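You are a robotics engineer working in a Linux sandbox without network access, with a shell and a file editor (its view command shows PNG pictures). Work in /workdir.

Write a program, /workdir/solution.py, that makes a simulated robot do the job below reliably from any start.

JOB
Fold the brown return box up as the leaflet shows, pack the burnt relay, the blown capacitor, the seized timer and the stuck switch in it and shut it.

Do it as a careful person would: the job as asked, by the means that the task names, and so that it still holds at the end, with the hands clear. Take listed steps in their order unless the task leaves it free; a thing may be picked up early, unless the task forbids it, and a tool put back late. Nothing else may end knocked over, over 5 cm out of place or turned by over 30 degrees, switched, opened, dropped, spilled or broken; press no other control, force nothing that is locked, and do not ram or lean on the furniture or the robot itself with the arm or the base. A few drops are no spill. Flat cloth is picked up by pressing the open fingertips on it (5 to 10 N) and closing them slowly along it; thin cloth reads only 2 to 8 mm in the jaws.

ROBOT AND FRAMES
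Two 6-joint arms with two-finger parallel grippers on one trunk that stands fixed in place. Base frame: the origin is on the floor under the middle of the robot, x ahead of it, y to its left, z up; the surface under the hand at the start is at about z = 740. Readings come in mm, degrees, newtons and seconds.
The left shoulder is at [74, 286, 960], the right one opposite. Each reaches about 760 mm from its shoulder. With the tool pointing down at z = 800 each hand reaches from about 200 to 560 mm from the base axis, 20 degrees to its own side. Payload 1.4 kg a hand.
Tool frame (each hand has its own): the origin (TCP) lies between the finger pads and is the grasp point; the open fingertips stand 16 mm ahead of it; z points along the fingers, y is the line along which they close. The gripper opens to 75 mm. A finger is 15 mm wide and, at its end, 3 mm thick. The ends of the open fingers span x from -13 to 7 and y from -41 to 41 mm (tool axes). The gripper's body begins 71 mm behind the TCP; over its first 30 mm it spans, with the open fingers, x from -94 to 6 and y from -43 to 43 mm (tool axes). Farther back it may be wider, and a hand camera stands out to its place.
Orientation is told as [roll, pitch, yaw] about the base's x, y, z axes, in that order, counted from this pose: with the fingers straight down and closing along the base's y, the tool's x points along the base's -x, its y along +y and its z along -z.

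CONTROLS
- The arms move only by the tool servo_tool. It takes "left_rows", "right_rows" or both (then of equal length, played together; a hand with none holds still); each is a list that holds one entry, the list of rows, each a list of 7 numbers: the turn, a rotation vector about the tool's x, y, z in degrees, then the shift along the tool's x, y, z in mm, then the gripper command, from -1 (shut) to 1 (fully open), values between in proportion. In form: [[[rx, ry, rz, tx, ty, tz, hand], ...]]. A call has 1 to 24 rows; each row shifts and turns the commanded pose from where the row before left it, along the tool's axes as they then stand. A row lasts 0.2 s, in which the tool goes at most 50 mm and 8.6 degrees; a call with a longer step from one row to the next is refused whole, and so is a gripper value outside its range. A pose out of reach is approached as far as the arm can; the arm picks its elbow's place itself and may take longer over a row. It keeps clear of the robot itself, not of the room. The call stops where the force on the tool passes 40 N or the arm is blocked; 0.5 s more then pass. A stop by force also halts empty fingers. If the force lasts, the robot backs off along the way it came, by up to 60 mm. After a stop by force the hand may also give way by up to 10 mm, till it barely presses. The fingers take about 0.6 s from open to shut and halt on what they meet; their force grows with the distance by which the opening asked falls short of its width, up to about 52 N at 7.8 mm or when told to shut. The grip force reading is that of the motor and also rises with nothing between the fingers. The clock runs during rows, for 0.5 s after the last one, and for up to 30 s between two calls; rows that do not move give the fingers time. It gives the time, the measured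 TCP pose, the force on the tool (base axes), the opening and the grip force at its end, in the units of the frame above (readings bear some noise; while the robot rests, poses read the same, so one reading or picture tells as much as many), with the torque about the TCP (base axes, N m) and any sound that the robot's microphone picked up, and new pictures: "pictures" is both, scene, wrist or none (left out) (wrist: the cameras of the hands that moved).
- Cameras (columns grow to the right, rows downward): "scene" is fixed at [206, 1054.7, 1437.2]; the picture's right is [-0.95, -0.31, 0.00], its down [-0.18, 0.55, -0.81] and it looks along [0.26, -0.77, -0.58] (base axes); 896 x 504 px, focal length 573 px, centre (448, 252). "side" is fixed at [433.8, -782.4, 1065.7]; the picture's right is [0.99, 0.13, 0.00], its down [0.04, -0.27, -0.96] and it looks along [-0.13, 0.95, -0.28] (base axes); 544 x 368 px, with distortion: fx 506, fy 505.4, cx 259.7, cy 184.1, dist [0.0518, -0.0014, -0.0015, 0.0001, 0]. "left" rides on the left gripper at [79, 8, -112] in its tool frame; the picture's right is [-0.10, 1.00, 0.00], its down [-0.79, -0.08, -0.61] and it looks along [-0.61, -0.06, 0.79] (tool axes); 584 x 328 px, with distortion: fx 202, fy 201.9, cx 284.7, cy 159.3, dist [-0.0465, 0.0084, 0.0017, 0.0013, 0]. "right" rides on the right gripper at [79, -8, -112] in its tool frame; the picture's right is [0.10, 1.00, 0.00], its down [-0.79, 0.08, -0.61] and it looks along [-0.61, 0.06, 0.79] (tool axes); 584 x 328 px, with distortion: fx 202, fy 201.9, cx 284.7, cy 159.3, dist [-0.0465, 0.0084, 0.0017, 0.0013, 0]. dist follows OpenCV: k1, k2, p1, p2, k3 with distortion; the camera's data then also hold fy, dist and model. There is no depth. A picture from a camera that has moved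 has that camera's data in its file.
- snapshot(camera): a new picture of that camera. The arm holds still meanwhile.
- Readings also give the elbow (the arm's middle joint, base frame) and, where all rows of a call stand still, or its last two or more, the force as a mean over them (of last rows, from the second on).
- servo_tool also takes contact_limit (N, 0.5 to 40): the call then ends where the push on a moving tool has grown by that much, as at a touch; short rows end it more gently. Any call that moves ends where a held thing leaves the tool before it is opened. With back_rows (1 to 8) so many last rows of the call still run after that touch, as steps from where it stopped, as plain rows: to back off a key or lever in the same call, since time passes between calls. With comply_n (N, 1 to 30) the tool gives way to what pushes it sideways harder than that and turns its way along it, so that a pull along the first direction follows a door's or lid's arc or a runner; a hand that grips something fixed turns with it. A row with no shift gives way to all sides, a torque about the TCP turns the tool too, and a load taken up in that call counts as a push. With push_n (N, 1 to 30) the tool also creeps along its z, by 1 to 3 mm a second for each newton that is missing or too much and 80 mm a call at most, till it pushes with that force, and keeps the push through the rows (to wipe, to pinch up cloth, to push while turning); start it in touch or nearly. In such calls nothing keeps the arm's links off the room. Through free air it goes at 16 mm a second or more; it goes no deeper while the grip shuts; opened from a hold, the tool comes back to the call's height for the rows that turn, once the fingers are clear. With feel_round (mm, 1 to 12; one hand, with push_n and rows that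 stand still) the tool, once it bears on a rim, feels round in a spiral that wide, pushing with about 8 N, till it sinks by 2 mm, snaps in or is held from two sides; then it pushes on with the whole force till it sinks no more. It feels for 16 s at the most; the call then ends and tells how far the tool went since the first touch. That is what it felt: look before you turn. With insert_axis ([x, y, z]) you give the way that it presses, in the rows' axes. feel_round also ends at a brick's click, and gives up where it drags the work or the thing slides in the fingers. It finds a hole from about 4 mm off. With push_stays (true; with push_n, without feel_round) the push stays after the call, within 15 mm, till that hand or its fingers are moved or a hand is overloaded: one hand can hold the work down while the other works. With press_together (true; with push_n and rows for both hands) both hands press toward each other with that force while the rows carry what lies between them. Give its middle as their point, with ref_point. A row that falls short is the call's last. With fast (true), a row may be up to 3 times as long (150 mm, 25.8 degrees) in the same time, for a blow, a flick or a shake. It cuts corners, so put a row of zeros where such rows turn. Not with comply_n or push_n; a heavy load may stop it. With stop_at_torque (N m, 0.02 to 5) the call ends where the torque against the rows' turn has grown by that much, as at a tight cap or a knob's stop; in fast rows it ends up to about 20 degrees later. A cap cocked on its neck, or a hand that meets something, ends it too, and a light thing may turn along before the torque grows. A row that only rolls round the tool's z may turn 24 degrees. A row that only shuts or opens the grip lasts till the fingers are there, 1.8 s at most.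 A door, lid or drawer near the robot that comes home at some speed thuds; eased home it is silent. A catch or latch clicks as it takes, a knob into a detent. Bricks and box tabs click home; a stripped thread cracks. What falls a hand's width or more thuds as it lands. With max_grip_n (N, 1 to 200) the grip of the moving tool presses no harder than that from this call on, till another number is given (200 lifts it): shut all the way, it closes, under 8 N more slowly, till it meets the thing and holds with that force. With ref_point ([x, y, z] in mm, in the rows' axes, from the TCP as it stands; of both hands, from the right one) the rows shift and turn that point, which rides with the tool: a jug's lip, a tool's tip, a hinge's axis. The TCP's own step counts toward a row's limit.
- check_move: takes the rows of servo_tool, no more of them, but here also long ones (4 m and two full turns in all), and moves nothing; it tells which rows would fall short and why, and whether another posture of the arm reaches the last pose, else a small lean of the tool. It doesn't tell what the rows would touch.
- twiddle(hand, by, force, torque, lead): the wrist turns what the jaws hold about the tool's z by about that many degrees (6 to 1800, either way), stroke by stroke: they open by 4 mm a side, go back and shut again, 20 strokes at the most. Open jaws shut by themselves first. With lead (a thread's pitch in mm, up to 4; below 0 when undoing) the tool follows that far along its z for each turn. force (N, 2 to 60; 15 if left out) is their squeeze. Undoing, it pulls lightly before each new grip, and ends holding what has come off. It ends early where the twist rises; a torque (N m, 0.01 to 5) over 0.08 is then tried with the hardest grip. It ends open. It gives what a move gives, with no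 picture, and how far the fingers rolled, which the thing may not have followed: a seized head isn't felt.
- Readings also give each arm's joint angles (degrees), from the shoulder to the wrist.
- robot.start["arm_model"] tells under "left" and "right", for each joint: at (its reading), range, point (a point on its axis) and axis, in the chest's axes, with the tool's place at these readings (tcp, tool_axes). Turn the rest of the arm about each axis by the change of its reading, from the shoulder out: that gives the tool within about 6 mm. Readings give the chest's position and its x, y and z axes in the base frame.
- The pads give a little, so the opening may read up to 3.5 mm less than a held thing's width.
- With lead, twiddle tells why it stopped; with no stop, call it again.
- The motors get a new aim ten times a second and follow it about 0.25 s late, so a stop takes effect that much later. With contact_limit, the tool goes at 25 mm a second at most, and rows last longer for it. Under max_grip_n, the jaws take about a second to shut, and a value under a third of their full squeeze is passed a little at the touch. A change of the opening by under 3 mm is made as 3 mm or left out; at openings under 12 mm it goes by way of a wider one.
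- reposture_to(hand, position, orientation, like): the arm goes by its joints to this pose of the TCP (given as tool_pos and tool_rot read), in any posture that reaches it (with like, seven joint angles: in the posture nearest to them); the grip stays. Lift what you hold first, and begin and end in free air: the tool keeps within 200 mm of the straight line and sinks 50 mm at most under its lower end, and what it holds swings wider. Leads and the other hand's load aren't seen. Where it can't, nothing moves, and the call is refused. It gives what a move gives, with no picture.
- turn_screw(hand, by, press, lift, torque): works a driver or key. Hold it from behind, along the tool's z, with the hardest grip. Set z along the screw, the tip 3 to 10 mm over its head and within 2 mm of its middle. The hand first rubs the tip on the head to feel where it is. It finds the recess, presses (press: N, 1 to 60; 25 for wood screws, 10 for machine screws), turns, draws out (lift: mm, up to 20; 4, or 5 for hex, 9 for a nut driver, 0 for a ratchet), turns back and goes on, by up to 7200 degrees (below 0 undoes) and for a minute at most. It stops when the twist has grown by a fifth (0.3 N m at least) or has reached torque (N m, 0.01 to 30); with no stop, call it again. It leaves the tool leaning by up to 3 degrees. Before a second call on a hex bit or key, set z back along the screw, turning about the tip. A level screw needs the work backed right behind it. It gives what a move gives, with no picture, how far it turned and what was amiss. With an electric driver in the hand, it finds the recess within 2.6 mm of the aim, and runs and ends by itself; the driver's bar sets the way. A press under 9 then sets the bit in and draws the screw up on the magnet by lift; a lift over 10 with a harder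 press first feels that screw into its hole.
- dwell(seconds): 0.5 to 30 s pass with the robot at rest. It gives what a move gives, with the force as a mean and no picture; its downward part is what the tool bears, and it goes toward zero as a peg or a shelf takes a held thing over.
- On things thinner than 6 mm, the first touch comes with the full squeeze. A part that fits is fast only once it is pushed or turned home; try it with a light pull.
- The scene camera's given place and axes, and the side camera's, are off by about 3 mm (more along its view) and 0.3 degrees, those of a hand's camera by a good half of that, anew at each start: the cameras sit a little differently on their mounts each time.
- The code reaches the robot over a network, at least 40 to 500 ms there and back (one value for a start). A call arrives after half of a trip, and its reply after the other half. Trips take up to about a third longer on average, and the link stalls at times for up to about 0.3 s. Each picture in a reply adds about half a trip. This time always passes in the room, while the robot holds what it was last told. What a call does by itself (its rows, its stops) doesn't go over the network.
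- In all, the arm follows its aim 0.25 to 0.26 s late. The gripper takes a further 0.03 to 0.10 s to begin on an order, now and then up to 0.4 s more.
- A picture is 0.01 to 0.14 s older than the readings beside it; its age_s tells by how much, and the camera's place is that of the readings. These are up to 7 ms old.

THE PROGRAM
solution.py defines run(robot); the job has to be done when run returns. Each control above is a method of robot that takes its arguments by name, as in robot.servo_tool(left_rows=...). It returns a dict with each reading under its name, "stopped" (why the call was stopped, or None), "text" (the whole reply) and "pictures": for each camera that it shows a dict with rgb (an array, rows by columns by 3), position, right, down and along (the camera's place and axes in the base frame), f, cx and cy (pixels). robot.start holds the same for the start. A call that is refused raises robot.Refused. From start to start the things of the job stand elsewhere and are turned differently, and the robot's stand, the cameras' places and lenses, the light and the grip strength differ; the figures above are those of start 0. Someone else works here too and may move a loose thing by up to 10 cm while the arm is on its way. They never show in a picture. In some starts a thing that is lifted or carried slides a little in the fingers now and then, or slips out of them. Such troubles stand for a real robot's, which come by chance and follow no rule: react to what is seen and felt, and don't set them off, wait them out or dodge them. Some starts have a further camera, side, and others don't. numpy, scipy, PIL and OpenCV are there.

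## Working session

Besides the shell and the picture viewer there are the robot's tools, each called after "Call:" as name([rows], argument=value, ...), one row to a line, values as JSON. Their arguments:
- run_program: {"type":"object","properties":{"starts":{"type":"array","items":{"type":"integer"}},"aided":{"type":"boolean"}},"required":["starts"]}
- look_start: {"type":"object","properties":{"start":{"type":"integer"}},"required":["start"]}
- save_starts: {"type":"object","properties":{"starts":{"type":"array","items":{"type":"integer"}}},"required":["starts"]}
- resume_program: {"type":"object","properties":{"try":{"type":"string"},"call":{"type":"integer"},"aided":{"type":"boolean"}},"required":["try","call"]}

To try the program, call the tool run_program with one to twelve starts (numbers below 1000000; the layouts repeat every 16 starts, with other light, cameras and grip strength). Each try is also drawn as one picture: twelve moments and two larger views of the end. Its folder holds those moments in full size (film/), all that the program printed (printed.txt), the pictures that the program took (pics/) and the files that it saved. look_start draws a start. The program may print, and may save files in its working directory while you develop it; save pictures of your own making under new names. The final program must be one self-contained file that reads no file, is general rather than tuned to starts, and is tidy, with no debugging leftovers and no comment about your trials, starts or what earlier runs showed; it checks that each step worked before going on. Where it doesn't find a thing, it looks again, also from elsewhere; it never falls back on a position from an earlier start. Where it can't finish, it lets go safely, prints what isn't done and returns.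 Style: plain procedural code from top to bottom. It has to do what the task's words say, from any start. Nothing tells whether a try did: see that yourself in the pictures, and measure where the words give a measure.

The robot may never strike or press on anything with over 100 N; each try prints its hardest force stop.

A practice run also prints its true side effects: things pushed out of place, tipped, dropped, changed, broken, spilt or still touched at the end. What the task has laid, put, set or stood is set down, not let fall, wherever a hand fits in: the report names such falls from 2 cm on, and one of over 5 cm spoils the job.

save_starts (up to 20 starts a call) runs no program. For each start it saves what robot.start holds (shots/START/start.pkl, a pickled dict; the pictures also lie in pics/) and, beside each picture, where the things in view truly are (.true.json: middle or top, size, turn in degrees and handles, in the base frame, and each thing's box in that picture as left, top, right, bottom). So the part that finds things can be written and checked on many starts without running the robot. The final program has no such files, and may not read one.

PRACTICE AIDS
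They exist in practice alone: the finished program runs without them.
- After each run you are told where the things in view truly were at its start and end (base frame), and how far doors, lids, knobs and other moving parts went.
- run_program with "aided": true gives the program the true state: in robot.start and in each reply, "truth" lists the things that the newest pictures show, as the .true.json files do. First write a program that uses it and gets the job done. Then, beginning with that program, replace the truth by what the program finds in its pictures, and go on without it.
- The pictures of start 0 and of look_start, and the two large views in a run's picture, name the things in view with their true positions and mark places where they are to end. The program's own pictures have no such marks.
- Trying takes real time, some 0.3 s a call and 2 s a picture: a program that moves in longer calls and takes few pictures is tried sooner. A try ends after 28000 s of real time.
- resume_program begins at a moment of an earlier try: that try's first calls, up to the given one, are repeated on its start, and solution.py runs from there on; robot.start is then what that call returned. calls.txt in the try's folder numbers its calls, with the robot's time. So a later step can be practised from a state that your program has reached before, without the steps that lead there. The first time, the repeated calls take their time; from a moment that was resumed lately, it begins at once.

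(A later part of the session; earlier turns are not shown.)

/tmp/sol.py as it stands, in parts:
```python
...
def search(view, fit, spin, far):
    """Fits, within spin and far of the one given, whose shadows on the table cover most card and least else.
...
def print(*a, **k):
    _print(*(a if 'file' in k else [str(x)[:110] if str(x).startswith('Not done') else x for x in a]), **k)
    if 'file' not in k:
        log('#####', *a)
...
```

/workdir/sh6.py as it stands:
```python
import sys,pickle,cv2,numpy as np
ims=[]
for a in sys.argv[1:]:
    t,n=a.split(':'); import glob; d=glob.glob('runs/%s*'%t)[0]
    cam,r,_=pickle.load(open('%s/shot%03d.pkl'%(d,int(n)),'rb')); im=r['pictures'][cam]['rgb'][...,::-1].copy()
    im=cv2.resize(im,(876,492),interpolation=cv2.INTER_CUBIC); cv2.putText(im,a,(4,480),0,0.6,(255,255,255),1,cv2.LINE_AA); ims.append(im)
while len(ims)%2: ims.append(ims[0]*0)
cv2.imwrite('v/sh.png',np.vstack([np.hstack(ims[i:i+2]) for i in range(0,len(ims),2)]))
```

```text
truly, parts that move: brown return box right front ear turns from 90 (shut) to 0 (open) degrees: -0 at the start, -78.9 to 172 on the way, 89.6 at the end; brown return box right side turns from 90 (shut) to 0 (open) degrees: 0 at the start, 0 to 161.9 on the way, 91.3 at the end; brown return box front wall turns from 90 (shut) to 0 (open) degrees: -0 at the start, -0 to 90.6 on the way, 89.4 at the end; brown return box wall top turns from 90 (shut) to 0 (open) degrees: -0 at the start, -0.1 to 98.2 on the way, 90.3 at the end; brown return box inner wall turns from 90 (shut) to 0 (open) degrees: 0 at the start, 0 to 101.6 on the way, 88.9 at the end; brown return box right back ear turns from 90 (shut) to 0 (open) degrees: 0 at the start, -78.9 to 172 on the way, 89.5 at the end; brown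 return box back wall turns from 90 (shut) to 0 (open) degrees: -0 at the start, -0 to 90.5 on the way, 87.6 at the end; brown return box left front ear turns from 90 (shut) to 0 (open) degrees: -0 at the start, -78.9 to 172 on the way, 89.6 at the end
The box is folded, packed and shut.
0:0/0s 1:0/184s 2:72/36s 3:88/22s 4:99/86s 5:144/60s 6:173/40s 7:188/38s 8:203/40s 9:219/37s 10:234/111s 11:284/16s 12:293/53s 13:319/102s 14:369/54s 15:393/24s 16:403/112s 17:457/71s  real 3608

start 271: the program ran to its end; ended at 1034 s after 482 calls; force stops 0; side effects: none; picture: runs/076_start271/film.png
truly, at the start (base frame, mm): brown return box middle [451.0, 243.0, 741.0], turned -77.0 degrees; burnt relay middle [502.0, -34.0, 750.0], turned 93.0 degrees; brown return box inside top [453.0, 244.0, 743.0], turned -77.0 degrees; blown capacitor middle [693.0, 48.0, 750.0], turned 150.0 degrees; seized timer middle [594.0, -156.0, 751.0], turned -165.0 degrees; stuck switch middle [411.0, -137.0, 750.0], turned -16.0 degrees; brown return box wall top middle [320.0, 214.0, 741.0], turned to -0.0 degrees (shut 90.0, open 0.0); brown return box front wall middle [348.0, 220.0, 741.0], turned to -0.0 degrees (shut 90.0, open 0.0); brown return box inner wall middle [294.0, 208.0, 741.0], turned to -0.0 degrees (shut 90.0, open 0.0); brown return box left front ear middle [321.0, 333.0, 741.0], turned to -0.0 degrees (shut 90.0, open 0.0); brown return box right front ear middle [372.0, 107.0, 741.0], turned to -0.0 degrees (shut 90.0, open 0.0); brown return box left side middle [426.0, 357.0, 741.0], turned to 0.0 degrees (shut 90.0, open 0.0); brown return box right side middle [477.0, 130.0, 741.0], turned to 0.0 degrees (shut 90.0, open 0.0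); brown return box back wall middle [555.0, 267.0, 741.0], turned to -0.0 degrees (shut 90.0, open 0.0); brown return box left back ear middle [529.0, 380.0, 741.0], turned to 0.0 degrees (shut 90.0, open 0.0); brown return box right back ear middle [580.0, 154.0, 741.0], turned to 0.0 degrees (shut 90.0, open 0.0)
truly, at the end (base frame, mm): brown return box middle [391.0, -185.0, 741.0], turned 0.0 degrees; burnt relay middle [425.0, -152.0, 753.0], turned -1.0 degrees; brown return box inside top [391.0, -183.0, 743.0], turned 0.0 degrees; blown capacitor middle [353.0, -212.0, 753.0], turned -1.0 degrees; seized timer middle [432.0, -212.0, 754.0], turned -91.0 degrees; stuck switch middle [355.0, -154.0, 753.0], turned 0.0 degrees; brown return box left front ear middle [329.0, -263.0, 766.0], turned to 89.6 degrees (shut 90.0, open 0.0); brown return box wall top middle [391.0, -264.0, 791.0], turned to 89.0 degrees (shut 90.0, open 0.0); brown return box front wall middle [391.0, -267.0, 766.0], turned to 89.4 degrees (shut 90.0, open 0.0); brown return box inner wall middle [391.0, -260.0, 767.0], turned to 90.2 degrees (shut 90.0, open 0.0); brown return box lid flap middle [391.0, -255.0, 764.0], turned to 84.9 degrees (shut 90.0, open 0.0); brown return box left side middle [300.0, -185.0, 766.0], turned to 90.6 degrees (shut 90.0, open 0.0); brown return box left lid wing middle [306.0, -180.0, 768.0], turned to 94.0 degrees (shut 90.0, open 0.0); brown return box right front ear middle [453.0, -264.0, 766.0], turned to 89.6 degrees (shut 90.0, open 0.0); brown return box lid middle [391.0, -178.0, 787.0], turned to 94.8 degrees (shut 90.0, open 0.0); brown return box left back ear middle [328.0, -106.0, 766.0], turned to 89.5 degrees (shut 90.0, open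 0.0)
truly, parts that move: brown return box wall top turns from 90 (shut) to 0 (open) degrees: -0 at the start, -0.1 to 98.7 on the way, 89 at the end; brown return box front wall turns from 90 (shut) to 0 (open) degrees: -0 at the start, -0.1 to 90.6 on the way, 89.4 at the end; brown return box inner wall turns from 90 (shut) to 0 (open) degrees: -0 at the start, -0.1 to 111.3 on the way, 90.2 at the end; brown return box left front ear turns from 90 (shut) to 0 (open) degrees: -0 at the start, -78.9 to 172 on the way, 89.6 at the end; brown return box right front ear turns from 90 (shut) to 0 (open) degrees: -0 at the start, -78.9 to 172 on the way, 89.6 at the end; brown return box left side turns from 90 (shut) to 0 (open) degrees: 0 at the start, 0 to 161.6 on the way, 90.6 at the end; brown return box right side turns from 90 (shut) to 0 (open) degrees: 0 at the start, -0.1 to 161.5 on the way, 90.7 at the end; brown return box back wall turns from 90 (shut) to 0 (open) degrees: -0 at the start, -0 to 90.5 on the way, 87.6 at the end
The box is folded, packed and shut.
0:0/0s 1:0/196s 2:82/23s 3:93/20s 4:104/82s 5:147/56s 6:176/41s 7:192/36s 8:207/35s 9:222/36s 10:237/106s 11:287/15s 12:296/51s 13:322/52s 14:347/81s 15:389/24s 16:399/107s 17:452/61s  real 3433
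```

```bash
cd /workdir; awk '/===== 8 /,/===== 10 /' runs/076_start264/log.txt | cut -c1-290; grep -n "RBe=-" runs/076_start264/log.txt | tail -12 | cut -c1-200
```

```text
===== 8 fold in the right back ear after call 201
202 1341/422 poise>go_both r7 L(-41,-24,64) e(1,1,1) F(1,0,1) o17 R(106,114,79) e(-1,1,3) F(1,-3,-0) o50 
203     poise>look left TRUE LFe=89 LS=87 RBe=-38 RS=90 RFe=88 LBe=-42 box(407,-17,741,-4 t0)
        FIT LS=86 LFe=98 LBe=-45 RS=89 RFe=102 RBe=-25 box(405,-7,741,-2) err(-3,3,3) off(5,3,1) good 0.85 of 52  cpu 0.9
204 1354/426 fold_ear>pin r11 L(-44,-24,2) e(32,23,41) F(-1,-3,14) o0 
205     fold_ear>look right TRUE LS=83 LFe=89 RBe=-38 RFe=88 RS=90 LBe=-42 box(407,-17,741,-4 t0)
        FIT LS=86 LFe=98 LBe=-45 RS=89 RFe=102 RBe=28 box(403,-17,742,-2) err(0,-1,1) off(5,-6,-1) good 0.91 of 62 [8, 1.5, [('right back ear', -60, 100)]] cpu 1.6
206 1371/430 fold_ear>pinch_ear r4 R(125,130,73) e(-2,2,2) F(-1,0,0) o60 
207 1384/434 fold_ear>pinch_ear r16 R(101,51,21) e(-1,-1,-2) F(-2,2,-0) o60 
208 1393/436 fold_ear>pinch_ear r7 R(90,47,22) e(0,-0,-3) F(1,-2,0) o8 
209 1402/439 fold_ear>pinch_ear r9 R(80,94,70) e(-2,-2,-5) F(1,-2,-1) o50 
210     fold_ear>look right TRUE LS=83 LFe=89 RBe=-32 RS=90 RFe=88 LBe=-42 box(407,-17,741,-4 t0)
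        FIT LS=86 LFe=98 LBe=-45 RS=89 RFe=102 RBe=89 box(406,-25,740,-2) err(2,-1,2) off(5,-6,-1) good 0.68 of 43 [8, 1.5, [('right back ear', -60, 100)]] cpu 1.6
211 1418/443 fold_ear>unpin r8 L(-59,-28,100) e(0,-1,-4) F(-0,-0,-2) o0 
===== 9 fold in the left back ear after call 211
212 1425/446 poise>go_both r9 L(-117,106,79) e(1,1,3) F(-1,-2,0) o50 R(41,-24,65) e(-1,1,2) F(1,-3,1) o25 
213     poise>look right TRUE RS=90 LBe=-42 RFe=88 LS=83 RBe=-32 LFe=89 box(407,-17,742,-4 t0)
        FIT LS=86 LFe=98 LBe=-45 RS=89 RFe=102 RBe=89 box(406,-17,739,-3) err(3,-2,1) off(5,-6,-1) good 0.90 of 55  cpu 0.2
214 1435/449 fold_ear>pin r11 R(43,-24,2) e(-33,21,38) F(1,-1,14) o0 
215     fold_ear>look left TRUE RS=85 RFe=88 LBe=-42 LS=83 LFe=88 RBe=-32 box(407,-17,741,-4 t0)
        FIT LS=86 LFe=98 LBe=-44 RS=89 RFe=102 RBe=89 box(409,-13,741,-4) err(-2,1,3) off(7,0,1) good 0.91 of 68 [8, 1.5, [('left back ear', -60, 100)]] cpu 1.6
216 1451/453 fold_ear>swing_ear r5 L(-117,108,29) e(2,2,5) F(-0,-2,-0) o50 
217 1467/456 swing_ear>grip r1 L(-107,112,27) e(11,7,3) F(1,-1,-0) o2 
218 1489/460 fold_ear>swing_ear r15 L(-53,84,28) e(-0,3,3) F(0,-1,1) o2 
219 1496/462 swing_ear>release r4 L(-54,85,69) e(-1,1,-4) F(2,3,-1) o31 
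220     fold_ear>look left TRUE RS=85 RFe=88 LBe=30 LS=90 LFe=88 RBe=-32 box(407,-17,741,-4 t0)
        FIT LS=86 LFe=98 LBe=30 RS=89 RFe=102 RBe=89 box(405,-10,744,-3) err(-1,3,3) off(7,0,1) good 0.95 of 95 [8, 1.5, [('left back ear', -60, 100)]] cpu 1.6
221 1515/466 fold_ear>pinch_ear r9 L(-122,128,73) e(3,-0,2) F(-2,-6,-0) o60 
222 1529/470 fold_ear>pinch_ear r15 L(-99,59,22) e(3,7,-0) F(-0,-2,0) o60 
223 1536/472 fold_ear>pinch_ear r7 L(-84,48,24) e(8,4,-1) F(0,-1,-0) o10 
224 1544/475 fold_ear>pinch_ear r9 L(-81,95,69) e(0,-1,-6) F(1,-1,-2) o50 
225     fold_ear>look left TRUE RS=85 RFe=88 LBe=91 LS=82 LFe=88 RBe=-32 box(407,-17,741,-4 t0)
        FIT LS=86 LFe=98 LBe=83 RS=89 RFe=102 RBe=89 box(405,-6,742,-3) err(-2,1,2) off(7,0,1) good 0.70 of 36 [8, 1.5, [('left back ear', -60, 100)]] cpu 2.1
226 1561/480 fold_ear>unpin r8 R(53,-25,97) e(0,-1,-3) F(-0,-0,-2) o0 
===== 10 fold the front wall after call 226
540:419     pack>inspect right TRUE RFe=90 RS=92 WT=89 IW=90 FW=89 RBe=-41 LFe=90 BW=30 RW=94 LS=92 box(388,-175,741,86 t0)
543:421     take_part>hover right TRUE RFe=90 RS=92 WT=89 FW=89 IW=90 RBe=-41 LFe=90 BW=30 LS=92 RW=94 box(388,-175,741,86 t0)
549:426     pack_part>look right TRUE WT=89 RS=92 IW=90 RFe=90 FW=89 LFe=90 LS=92 BW=30 LBe=90 RBe=-41 box(388,-175,741,86 t0)
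555:431     pack>inspect right TRUE RFe=90 RS=92 WT=89 FW=89 IW=90 LFe=90 RBe=-41 LS=92 BW=30 LBe=90 box(388,-182,741,86 t0)
558:433     take_part>hover right TRUE RFe=90 RS=92 WT=89 FW=89 IW=90 LFe=90 RBe=-41 LS=92 BW=30 LBe=90 box(388,-182,741,86 t0)
565:439     pack_part>look right TRUE WT=89 LFe=90 LS=92 IW=90 FW=89 LBe=90 RFe=90 RS=92 BW=30 RBe=-41 box(388,-182,741,86 t0)
571:444     parts_in_box>look right TRUE WT=89 IW=90 FW=89 LFe=90 LS=92 RFe=90 RS=92 LBe=90 BW=29 RBe=-41 box(389,-180,741,86 t0)
575:446     parts_in_box>look right TRUE WT=89 IW=90 FW=89 RFe=90 RS=92 LFe=90 LS=92 LBe=90 BW=29 RBe=-41 box(389,-180,741,86 t0)
589:455     pack>inspect right TRUE RW=94 FL=49 LID=-2 LW=93 RBe=-41 BW=21 LBe=90 RS=92 LS=92 RFe=90 box(390,-176,741,86 t0)
595:459     parts_in_box>look right TRUE WT=89 IW=90 FW=89 LFe=90 LS=92 RFe=90 RS=92 LBe=90 BW=22 RBe=-41 box(387,-178,741,88 t0)
599:461     parts_in_box>look right TRUE WT=89 IW=90 FW=89 RFe=90 RS=92 LFe=90 LS=92 LBe=90 BW=22 RBe=-41 box(387,-178,741,88 t0)
603:463     parts_in_box>look right TRUE LS=92 WT=89 IW=90 LBe=90 LFe=90 FW=89 BW=22 RS=92 RFe=90 RBe=-41 box(387,-178,741,88 t0)
```

```bash
cd /workdir && awk '/===== 16 /,/===== 17 /' runs/076_start263/log.txt | grep -E "PARTS|SPOTS|grip|#####|!!" | cut -c1-250; awk '/===== 1 /,/===== 2 /' runs/076_start263/log.txt | grep -E "PARTS|SPOTS|#####|!!" | cut -c1-220 | head -60
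```

```text
        PARTS rel(618,-259,-184) tim(610,-327,91) | TRUE rel(617,-262,750,-175,0) cap(537,-338,750,6,0) tim(619,-335,751,97,0) swi(535,-263,750,-174,0)
        PARTS rel(621,-258,-185) swi(547,-252,179) | TRUE rel(617,-262,750,-175,0) cap(537,-338,750,6,0) tim(619,-335,751,97,0) swi(535,-263,750,-174,0)
462 3058/958 take_part>grip r1 R(228,-100,4) e(3,3,7) F(-1,-1,2) o32 
        PARTS tim(620,-328,92) | TRUE rel(424,-132,753,-171,0) cap(537,-338,750,6,0) tim(619,-335,751,97,0) swi(535,-263,750,-174,0)
        PARTS tim(619,-329,92) swi(551,-251,-185) | TRUE rel(424,-132,753,-171,0) cap(537,-338,750,6,0) tim(619,-335,751,97,0) swi(535,-263,750,-174,0)
475 3130/980 take_part>grip r1 R(222,-168,4) e(4,5,8) F(4,-1,3) o54 
        PARTS swi(543,-259,-179) cap(531,-332,6) | TRUE rel(427,-124,753,-172,0) cap(537,-338,750,6,0) tim(356,-132,754,101,0) swi(535,-263,750,-174,0)
        PARTS swi(543,-260,-179) cap(534,-331,5) | TRUE rel(427,-124,753,-172,0) cap(537,-338,750,6,0) tim(356,-132,754,101,0) swi(535,-263,750,-174,0)
488 3206/1004 take_part>grip r1 R(145,-98,1) e(4,2,6) F(-2,0,1) o26 
        PARTS cap(541,-334,0) | TRUE rel(427,-125,753,-172,0) cap(537,-338,750,6,0) tim(357,-133,754,101,0) swi(427,-188,753,-171,0)
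        PARTS cap(538,-335,2) | TRUE rel(427,-125,753,-172,0) cap(537,-338,750,6,0) tim(357,-133,754,101,0) swi(427,-188,753,-171,0)
501 3273/1024 take_part>grip r1 R(136,-180,0) e(5,2,6) F(1,0,3) o34 
        PARTS swi(433,-190,-173) cap(359,-188,6) rel(431,-129,-174) tim(360,-122,101) rel(499,-143,272) | TRUE rel(427,-126,753,-172,0) cap(357,-190,753,9,0) tim(357,-124,754,98,0) swi(427,-189,753,-170,0)
        PARTS tim(265,3,172) swi(191,113,50) | TRUE rel(337,-135,750,-179,0) cap(487,-4,750,29,0) tim(271,2,751,177,0) swi(182,100,750,-120,0)
        PARTS tim(264,2,171) | TRUE rel(337,-135,750,-179,0) cap(487,-4,750,29,0) tim(271,2,751,177,0) swi(182,100,750,-120,0)
        PARTS rel(336,-134,178) | TRUE rel(337,-135,750,-179,0) cap(487,-4,750,29,0) tim(619,-335,751,97,0) swi(182,100,750,-120,0)
        PARTS rel(339,-133,172) | TRUE rel(337,-135,750,-179,0) cap(487,-4,750,29,0) tim(619,-335,751,97,0) swi(182,100,750,-120,0)
        PARTS cap(489,3,28) | TRUE rel(617,-262,750,-175,0) cap(487,-4,750,29,0) tim(619,-335,751,97,0) swi(182,100,750,-120,0)
        PARTS cap(490,3,23) | TRUE rel(617,-262,750,-175,0) cap(487,-4,750,29,0) tim(619,-335,751,97,0) swi(182,100,750,-120,0)
        PARTS swi(180,114,54) | TRUE rel(617,-262,750,-175,0) cap(537,-338,750,6,0) tim(619,-335,751,97,0) swi(182,100,750,-120,0)
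        PARTS swi(178,86,54) | TRUE rel(617,-262,750,-175,0) cap(537,-338,750,6,0) tim(619,-335,751,97,0) swi(182,100,750,-120,0)
        PARTS swi(176,84,54) | TRUE rel(617,-262,750,-175,0) cap(537,-338,750,6,0) tim(619,-335,751,97,0) swi(182,100,750,-120,0)
        PARTS | TRUE rel(617,-262,750,-175,0) cap(537,-338,750,6,0) tim(619,-335,751,97,0) swi(183,86,750,-120,0)
        PARTS swi(183,100,53) | TRUE rel(617,-262,750,-175,0) cap(537,-338,750,6,0) tim(619,-335,751,97,0) swi(183,86,750,-120,0)
        PARTS swi(179,72,59) | TRUE rel(617,-262,750,-175,0) cap(537,-338,750,6,0) tim(619,-335,751,97,0) swi(183,86,750,-120,0)
        PARTS swi(178,71,55) | TRUE rel(617,-262,750,-175,0) cap(537,-338,750,6,0) tim(619,-335,751,97,0) swi(183,86,750,-120,0)
        PARTS | TRUE rel(617,-262,750,-175,0) cap(537,-338,750,6,0) tim(619,-335,751,97,0) swi(186,81,750,-120,0)
        PARTS swi(186,94,52) | TRUE rel(617,-262,750,-175,0) cap(537,-338,750,6,0) tim(619,-335,751,97,0) swi(186,81,750,-120,0)
        PARTS swi(181,66,59) | TRUE rel(617,-262,750,-175,0) cap(537,-338,750,6,0) tim(619,-335,751,97,0) swi(186,81,750,-120,0)
        PARTS swi(180,66,55) | TRUE rel(617,-262,750,-175,0) cap(537,-338,750,6,0) tim(619,-335,751,97,0) swi(186,81,750,-120,0)
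        PARTS | TRUE rel(617,-262,750,-175,0) cap(537,-338,750,6,0) tim(619,-335,751,97,0) swi(187,77,750,-120,0)
        PARTS swi(187,89,53) | TRUE rel(617,-262,750,-175,0) cap(537,-338,750,6,0) tim(619,-335,751,97,0) swi(187,77,750,-120,0)
        PARTS swi(182,62,60) | TRUE rel(617,-262,750,-175,0) cap(537,-338,750,6,0) tim(619,-335,751,97,0) swi(187,77,750,-120,0)
        PARTS swi(182,61,56) | TRUE rel(617,-262,750,-175,0) cap(537,-338,750,6,0) tim(619,-335,751,97,0) swi(187,77,750,-120,0)
        PARTS swi(244,-9,56) | TRUE rel(617,-262,750,-175,0) cap(537,-338,750,6,0) tim(619,-335,751,97,0) swi(241,-14,750,-119,0)
        PARTS swi(242,-5,60) | TRUE rel(617,-262,750,-175,0) cap(537,-338,750,6,0) tim(619,-335,751,97,0) swi(241,-14,750,-119,0)
```

```bash
cd /workdir && grep -n "bend_back>look" -A1 runs/076_start264/log.txt | cut -c1-330; n=$(grep "bend_back>look" runs/076_start264/log.txt | head -1 | awk '{print $1}'); python3 sh6.py 076_start264:205 076_start264:210 076_start264:225 076_start264:$n; sed -n 160,245p p/b_see.py; grep -h -A1 "fold_ear>look" runs/07[56]*/log.txt | grep -v "^--" | paste - - | python3 -c "
import sys,re
for l in sys.stdin:
    m=re.search(r\"\('(\w+) (\w+) ear\",l)
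    if not m: continue
    k=m[1][0].upper()+m[2][0].upper()+'e'; t,f=l.split('FIT')
    a=re.search(k+r'=(-?\d+)',t); b=re.search(k+r'=(-?\d+)',f); g=re.search(r'good (\S+) of (\d+)',f)
    if a and b and abs(int(a[1])-int(b[1]))>14: print(l.split()[0],k,a[1],b[1],g and g.groups(),end='; ')
"
```

```text
374:286     bend_back>look right TRUE WT=89 LBe=90 RS=90 LS=92 BW=16 IW=90 FW=89 RFe=90 LFe=90 RBe=-41 box(382,-178,741,82 t0)
375-        FIT FW=90 WT=90 IW=90 BW=16 LS=90 LFe=90 LBe=84 RS=90 RFe=90 RBe=84 box(386,-171,737,85) err(2,-0,1) off(6,-17,-1) good 0.99 of 35 [14, 4, [('back wall', 0, 36), ('left back ear', 60, 100), ('right back ear', 60, 100)]] cpu 0.3
    R, t = panel_frames(fit, view.pivot)
    points = np.einsum('nij,nj->ni', R[OWNER], EDGE) + t[OWNER]
    keep = np.flatnonzero(sample(view, view.free, points[None])[0] > 0.99)
    far = np.linalg.norm(points[keep] - view.position, axis=1)
    keep = keep[first_hits(R, t, view.position, unit(points[keep] - view.position))[1] > far - 6]
    points, owner = points[keep], OWNER[keep]
    rays = unit(points - view.position)
    pixel = ((points - view.position) @ view.along / view.f)[:, None]
    along = np.einsum('nij,nj->ni', R[owner], EDGE_WAY[keep])
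    normal = unit(np.cross(along, rays) + 1e-9)
    a, b = (first_hits(R, t, view.position, unit(points + s * normal * (2.5 * pixel + 2) - view.position))[0]
            for s in (-1, 1))
    faces = [R[k, :, 2] * np.sign((R[k, :, 2] * rays).sum(1))[:, None] for k in (a, b)]
    rim = (a < 0) != (b < 0)
    ridge = (a >= 0) & (b >= 0) & ((faces[0] * faces[1]).sum(1) < 0.75)
    normal[a < 0] *= -1
    points = points + normal * (1.5 * rim * np.abs((R[owner, :, 2] * normal).sum(1)))[:, None]
    use = rim | ridge
    return SimpleNamespace(points=points[use], normal=(normal * pixel)[use], along=(along * pixel)[use],
                           owner=owner[use], rim=rim[use], R=R, t=t)


def edge_strength(view, edges, reach):
    """How much each place along each normal, up to reach pixels either way, looks like its edge."""
    steps = np.arange(-reach - 2, reach + 3)[:, None]
    line = edges.points[:, None] + steps * edges.normal[:, None]
    maps = np.dstack([view.card, view.light, view.free])
    card, light, free = np.moveaxis(
        sum(sample(view, maps, line + s * edges.along[:, None]) for s in (-1.5, 0, 1.5)) / 3, 2, 0)
    rim = (card[:, :-4] + card[:, 1:-3] - card[:, 3:-1] - card[:, 4:]) / 2
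    ridge = np.tanh(3.5 * np.abs(light[:, 1:-3] - light[:, 3:-1])) * np.minimum(card[:, :-4], card[:, 4:])
    strength = np.where(edges.rim[:, None], np.maximum(rim, 0), 0.8 * ridge)
    return strength * (np.minimum(free[:, :-4], free[:, 4:]) > 0.99)


def edge_slopes(view, fit, edges):
    """By how many pixels each edge point moves along its normal for each of the fit's figures."""
    normal = edges.normal / (edges.normal ** 2).sum(1)[:, None]
    axes = np.einsum('kij,kj->ki', edges.R, np.vstack([UP, AXIS[1:]]))
    pivots = np.einsum('kij,kj->ki', edges.R, CREASE) + edges.t
    folds = (np.cross(edges.points[:, None] - pivots, normal[:, None]) * axes).sum(2) * HANGS_ON[edges.owner]
    return np.hstack([normal, np.radians(np.cross(edges.points - view.pivot, normal)), np.radians(folds)])


def refine(view, start, guess, doubt, narrowing=(1, 0.7, 0.45, 0.3, 0.2, 0.1, 0.05, 0.02)):
    """Moves a fit from start till the model's edges lie on the picture's, held back by guess and doubt."""
    fit = start
    for k in narrowing:
        edges = visible_edges(view, fit)
        if len(edges.rim) < 8:
            break
        J = edge_slopes(view, fit, edges)
        width = np.clip(1.3 * k * np.linalg.norm(J * doubt, axis=1), 1.5, 16)
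        reach = int(2 * width.max()) + 1
        steps = np.arange(-reach, reach + 1)
        strength = edge_strength(view, edges, reach)
        liked = strength * np.exp(-0.5 * (steps / width[:, None]) ** 2)
        near = strength ** 3 * (np.abs(steps - steps[liked.argmax(1)][:, None]) <= 2)
        offset = near @ steps / (near.sum(1) + 1e-9)
        trust = np.clip(2 * near.max(1) ** (1 / 3) - 0.4, 0, 1) * (liked.max(1) > 0.05)
        trust *= np.where(edges.rim, 1, 0.5) / (2 + width ** 2 / 4)
        change = np.zeros(len(fit))
        for scale in (1.5, 0.8, 0.5):
            weight = trust / (1 + ((offset - J @ change) / (scale * width + 0.4)) ** 2) ** 2
            A = J.T @ (weight[:, None] * J) + np.diag(doubt ** -2.0)
            change = np.linalg.solve(A, J.T @ (weight * offset) + (guess - fit) / doubt ** 2)
        fit = fit + change
    return fit


def support(view, fit):
    """How well a picture bears a fit out: in all, as a length of rim, and as a share of the rim that can show.

    Beyond the bare table the ground may be as brown as the card."""
    edges = visible_edges(view, fit)
    if edges.rim.sum() < 8:
        return 0, 0, 0
    good = np.clip(edge_strength(view, edges, 1).max(1) / 0.5, 0, 1)
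    rays = edges.points - view.position
    gaps = np.linalg.norm(np.cross(rays[:, None], unit(rays)), axis=2)
    weight = 1 / np.maximum(1 - gaps / 7, 0).sum(1)
    x, y, _ = (view.position + rays * (TABLE - view.position[2]) / np.minimum(rays[:, 2:], -1)).T
    off_table = (x < 305) | (x > 760) | (y < -380) | (x > 470) & (y > 280)
    merged = off_table & (sample(view, view.card, (edges.points + 3 * edges.normal)[None])[0] > 0.5)
    rim = weight * edges.rim * np.where(merged, good + 0.01, 1)
    return weight @ np.where(edges.rim, good - 0.4, 0.6 * (good - 0.15)), rim @ good, rim @ good / rim.sum()
177 RFe 86 102 ('0.85', '72'); 197 RFe 86 102 ('0.88', '58'); 430 RBe 87 72 ('0.65', '36'); 440 LBe -39 -21 ('0.93', '62'); 216 LFe 86 101 ('0.72', '38'); 158 RFe 83 100 ('0.87', '59'); 250 RFe 87 102 ('0.75', '63'); 205 RBe -38 28 ('0.91', '62'); 210 RBe -32 89 ('0.68', '43'); 
```

View /workdir/v/sh.png

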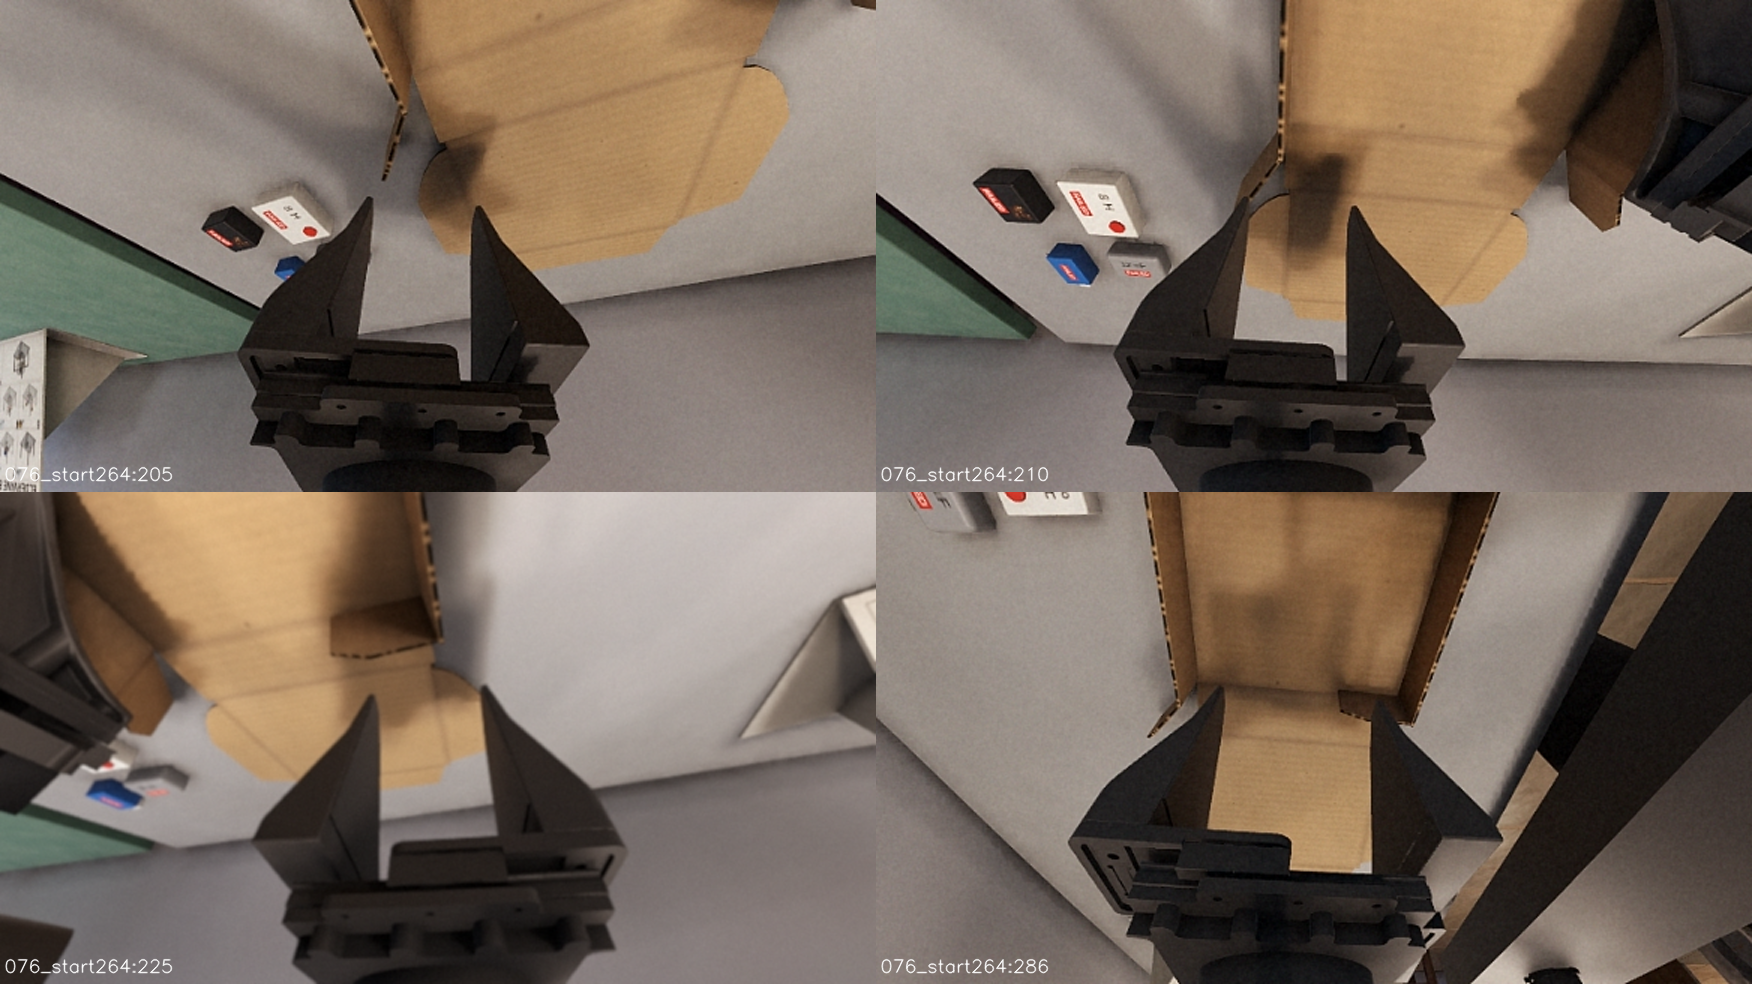

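```bash
cd /workdir && for s in 253 227; do echo == $s; awk '/===== 17 /,/##### Trouble/' runs/076_start$s/log.txt | grep -E "tip_lid>look|FIT FLAP|push_flap|tuck_flap|FIT SHUT|lid_is_shut right" | sed -E 's/ (WT|FW|IW|LBe|RBe|LFe|RFe|LW|RW|LS|RS)=-?[0-9]+//g' | cut -c1-200; done; echo; grep -h "FIT FLAP" runs/076*/log.txt | sed -E 's/.*FLAP \((np.float64\()?([0-9]+)[^,]*, (np.int64\()?([0-9]+).*/\2\/\4/' | tr '\n' ' '
```

```text
== 253
424     tip_lid>look right TRUE BW=90 LID=60 FL=48 box(392,-167,741,85 t0)
426 3008/887 push_flap>move_both r3 L(15,43,79) e(13,-4,20) F(-0,1,1) o75 R(-1,-94,77) e(-0,-4,3) F(-0,-1,2) o60 FL=52 BW=90 LID=62 box(392,-167,741,85 t0)
        FIT FLAP (np.float64(24.0), np.int64(15))
428 3020/889 push_flap>move_both r3 L(14,43,78) e(12,0,13) F(0,2,0) o75 R(-3,-88,73) e(-0,-6,5) F(-0,1,2) o60 FL=57 BW=90 LID=64 box(392,-167,741,85 t0)
429 3030/891 push_flap>move_both r3 L(13,42,78) e(14,14,0) F(-2,6,2) o75 R(-4,-81,70) e(4,-10,5) F(1,-4,-1) o60 FL=71 BW=90 LID=65 box(392,-167,742,85 t0)
430 3039/892 push_flap>move_both r3 L(12,38,81) e(19,34,-21) F(-2,11,1) o75 R(-7,-76,70) e(10,-18,3) F(0,-10,3) o60 FL=87 BW=90 LID=63 box(390,-170,741,84 t0)
        FIT FLAP (np.float64(16.666666666666668), np.int64(36))
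432 3056/894 tuck_flap>move_both r3 L(15,36,75) e(17,43,-21) F(-1,8,-0) o75 R(-18,-72,66) e(9,-18,1) F(-0,-8,3) o37 FL=55 BW=86 LID=80 box(386,-166,741,80 t0)
433 3068/896 tuck_flap>move_both r3 L(20,42,70) e(21,54,-25) F(-1,10,2) o75 R(-17,-76,50) e(12,-29,-9) F(-1,-11,-0) o24 FL=8 BW=87 LID=90 box(390,-156,741,79 t0)
434 3078/897 tuck_flap>move_both r3 L(21,39,66) e(20,58,-26) F(-2,14,2) o75 R(-17,-76,49) e(12,-29,-10) F(-0,-11,0) o24 FL=8 BW=87 LID=90 box(390,-156,741,79 t0)
435 3091/899 tuck_flap>move_both r5 L(17,38,63) e(16,8,17) F(-2,5,2) o75 R(-20,-81,48) e(2,-9,-0) F(-0,-4,2) o23 FL=3 BW=87 LID=91 box(387,-158,741,78 t0)
436 3103/901 tuck_flap>move_both r8 L(17,31,65) e(22,-8,36) F(1,0,2) o75 R(-24,-95,49) e(-7,17,-58) F(-0,0,-0) o22 FL=9 LID=88 BW=90 box(385,-164,741,78 t0) 
444     lid_is_shut>lid_is_shut right TRUE FL=3 box(391,-163,741,80 t0)
        FIT SHUT False BW=52 LID=50 FL=13 box(382,-168,736,84) err(-3,-3,0) off(-8,-11,-3) good 0.97 of 73
== 227
417     tip_lid>look right TRUE BW=90 LID=69 FL=49 box(390,-166,741,91 t0)
419     tip_lid>look right TRUE BW=90 LID=65 FL=49 box(390,-166,741,91 t0)
421 2799/821 push_flap>move_both r3 L(-30,51,56) e(3,2,3) F(0,0,0) o75 R(-1,-91,67) e(3,-2,4) F(1,-2,-0) o60 FL=50 BW=89 LID=69 box(390,-166,741,91 t0)
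        FIT FLAP (np.float64(14.117647058823529), np.int64(17))
425 2823/826 push_flap>move_both r3 L(-32,50,54) e(1,1,1) F(-1,0,1) o75 R(-1,-95,62) e(3,-0,2) F(0,-3,-2) o60 BW=89 FL=51 LID=70 box(390,-166,741,91 t0)
        FIT FLAP (np.float64(16.470588235294116), np.int64(17))
429 2846/830 push_flap>move_both r3 L(-31,51,54) e(2,2,1) F(1,-0,0) o75 R(-1,-98,61) e(3,-1,2) F(0,0,2) o60 BW=90 FL=51 LID=70 box(390,-166,741,91 t0)
        FIT FLAP (np.float64(20.0), np.int64(16))
431 2855/832 push_flap>move_both r3 L(-34,50,53) e(-0,5,-4) F(-0,1,0) o75 R(-2,-91,56) e(4,-1,3) F(0,-0,0) o60 FL=54 BW=88 LID=75 box(390,-166,741,91 t0)
432 2864/833 push_flap>move_both r3 L(-37,47,53) e(-1,15,-19) F(-1,3,3) o75 R(-5,-84,54) e(6,-6,4) F(1,-2,2) o60 FL=54 BW=87 LID=78 box(390,-166,741,91 t0)
433 2874/834 push_flap>move_both r3 L(-37,45,55) e(5,34,-41) F(0,9,2) o75 R(-3,-82,54) e(15,-17,3) F(-0,-10,2) o60 FL=54 BW=88 LID=77 box(391,-165,741,92 t0)
        FIT FLAP (np.float64(4.285714285714286), np.int64(28))
442     tip_lid>look right TRUE BW=88 LID=74 FL=50 box(390,-166,741,93 t0)
444     tip_lid>look right TRUE BW=85 LID=73 FL=50 box(390,-166,741,93 t0)
446 3006/856 push_flap>move_both r3 L(-47,53,47) e(1,3,-2) F(0,0,0) o75 R(0,-90,58) e(4,-1,2) F(0,-1,1) o59 FL=53 BW=86 LID=77 box(389,-166,741,93 t0)
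        FIT FLAP (np.float64(11.666666666666666), np.int64(24))
450 3031/861 push_flap>move_both r3 L(-48,53,47) e(-0,2,-2) F(2,-2,-1) o75 R(-1,-95,55) e(2,-0,3) F(-0,0,1) o59 BW=86 FL=51 LID=77 box(390,-165,741,93 t0)
        FIT FLAP (np.float64(15.238095238095237), np.int64(21))
454 3058/866 push_flap>move_both r3 L(-48,53,47) e(-0,2,-2) F(0,-1,0) o75 R(-2,-97,54) e(1,0,4) F(-1,1,2) o59 BW=86 FL=52 LID=77 box(390,-165,741,93 t0)
        FIT FLAP (np.float64(18.0), np.int64(20))
458 3082/872 push_flap>move_both r3 L(-48,53,47) e(-0,3,-2) F(1,0,1) o75 R(-1,-99,53) e(2,-0,4) F(-1,1,2) o59 BW=86 FL=51 LID=76 box(390,-165,741,93 t0)
        FIT FLAP (np.float64(20.0), np.int64(20))
460 3091/873 push_flap>move_both r3 L(-50,53,46) e(-1,6,-7) F(0,1,1) o75 R(-3,-91,49) e(2,-1,4) F(-1,1,3) o59 FL=52 BW=86 LID=79 box(390,-163,741,92 t0)
461 3099/874 push_flap>move_both r3 L(-51,52,47) e(1,15,-19) F(-0,3,1) o75 R(-3,-85,48) e(7,-6,6) F(1,-3,0) o59 FL=69 BW=86 LID=78 box(390,-162,741,93 t0)
462 3108/876 push_flap>move_both r3 L(-52,50,48) e(5,30,-39) F(-0,8,0) o75 R(-3,-81,47) e(14,-15,3) F(2,-7,2) o59 FL=82 BW=86 LID=78 box(390,-162,741,93 t0)
        FIT FLAP (np.float64(13.68421052631579), np.int64(38))
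464 3120/877 tuck_flap>move_both r3 L(-52,48,50) e(3,32,-35) F(-1,10,2) o75 R(-3,-79,47) e(17,-18,-1) F(2,-10,-3) o59 FL=92 BW=86 LID=78 box(390,-161,741,94 t0)
465 3129/878 tuck_flap>move_both r3 L(-51,45,51) e(3,35,-36) F(-1,10,2) o75 R(-1,-78,45) e(20,-19,1) F(2,-10,1) o50 FL=97 BW=86 LID=79 box(391,-161,741,95 t0)
466 3139/880 tuck_flap>move_both r3 L(-50,38,53) e(4,36,-35) F(-1,11,3) o75 R(-1,-79,32) e(22,-21,-9) F(2,-10,-2) o41 FL=112 BW=89 LID=77 box(393,-164,741,96 t0)
467 3148/881 tuck_flap>move_both r4 L(-45,35,53) e(7,-4,13) F(-2,7,8) o75 R(6,-84,28) e(10,-9,-3) F(-1,-3,2) o38 FL=112 BW=90 LID=75 box(396,-167,741,98 t0)
468 3162/883 tuck_flap>move_both r9 L(-43,30,54) e(16,-19,32) F(-1,4,8) o75 R(-1,-111,96) e(-1,4,-4) F(1,-1,-2) o38 BW=90 FL=97 LID=75 box(398,-172,741,99 t0)
476     lid_is_shut>lid_is_shut right TRUE box(398,-172,741,99 t0)
        FIT SHUT False BW=48 LID=43 FL=60 box(413,-168,743,97) err(3,3,2) off(7,-2,-1) good 0.98 of 69

30/17 28/34 14/17 16/17 20/16 4/28 11/24 15/21 18/20 20/20 13/38 23/31 23/36 30/26 32/37 24/15 16/36 36/20 37/31 24/23 27/38 20/23 27/22 31/39 33/18 33/33 20/20 24/18 27/36 22/14 30/13 25/32 45/0 29/22 31/38 29/22 31/32 30/21 30/35 
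```

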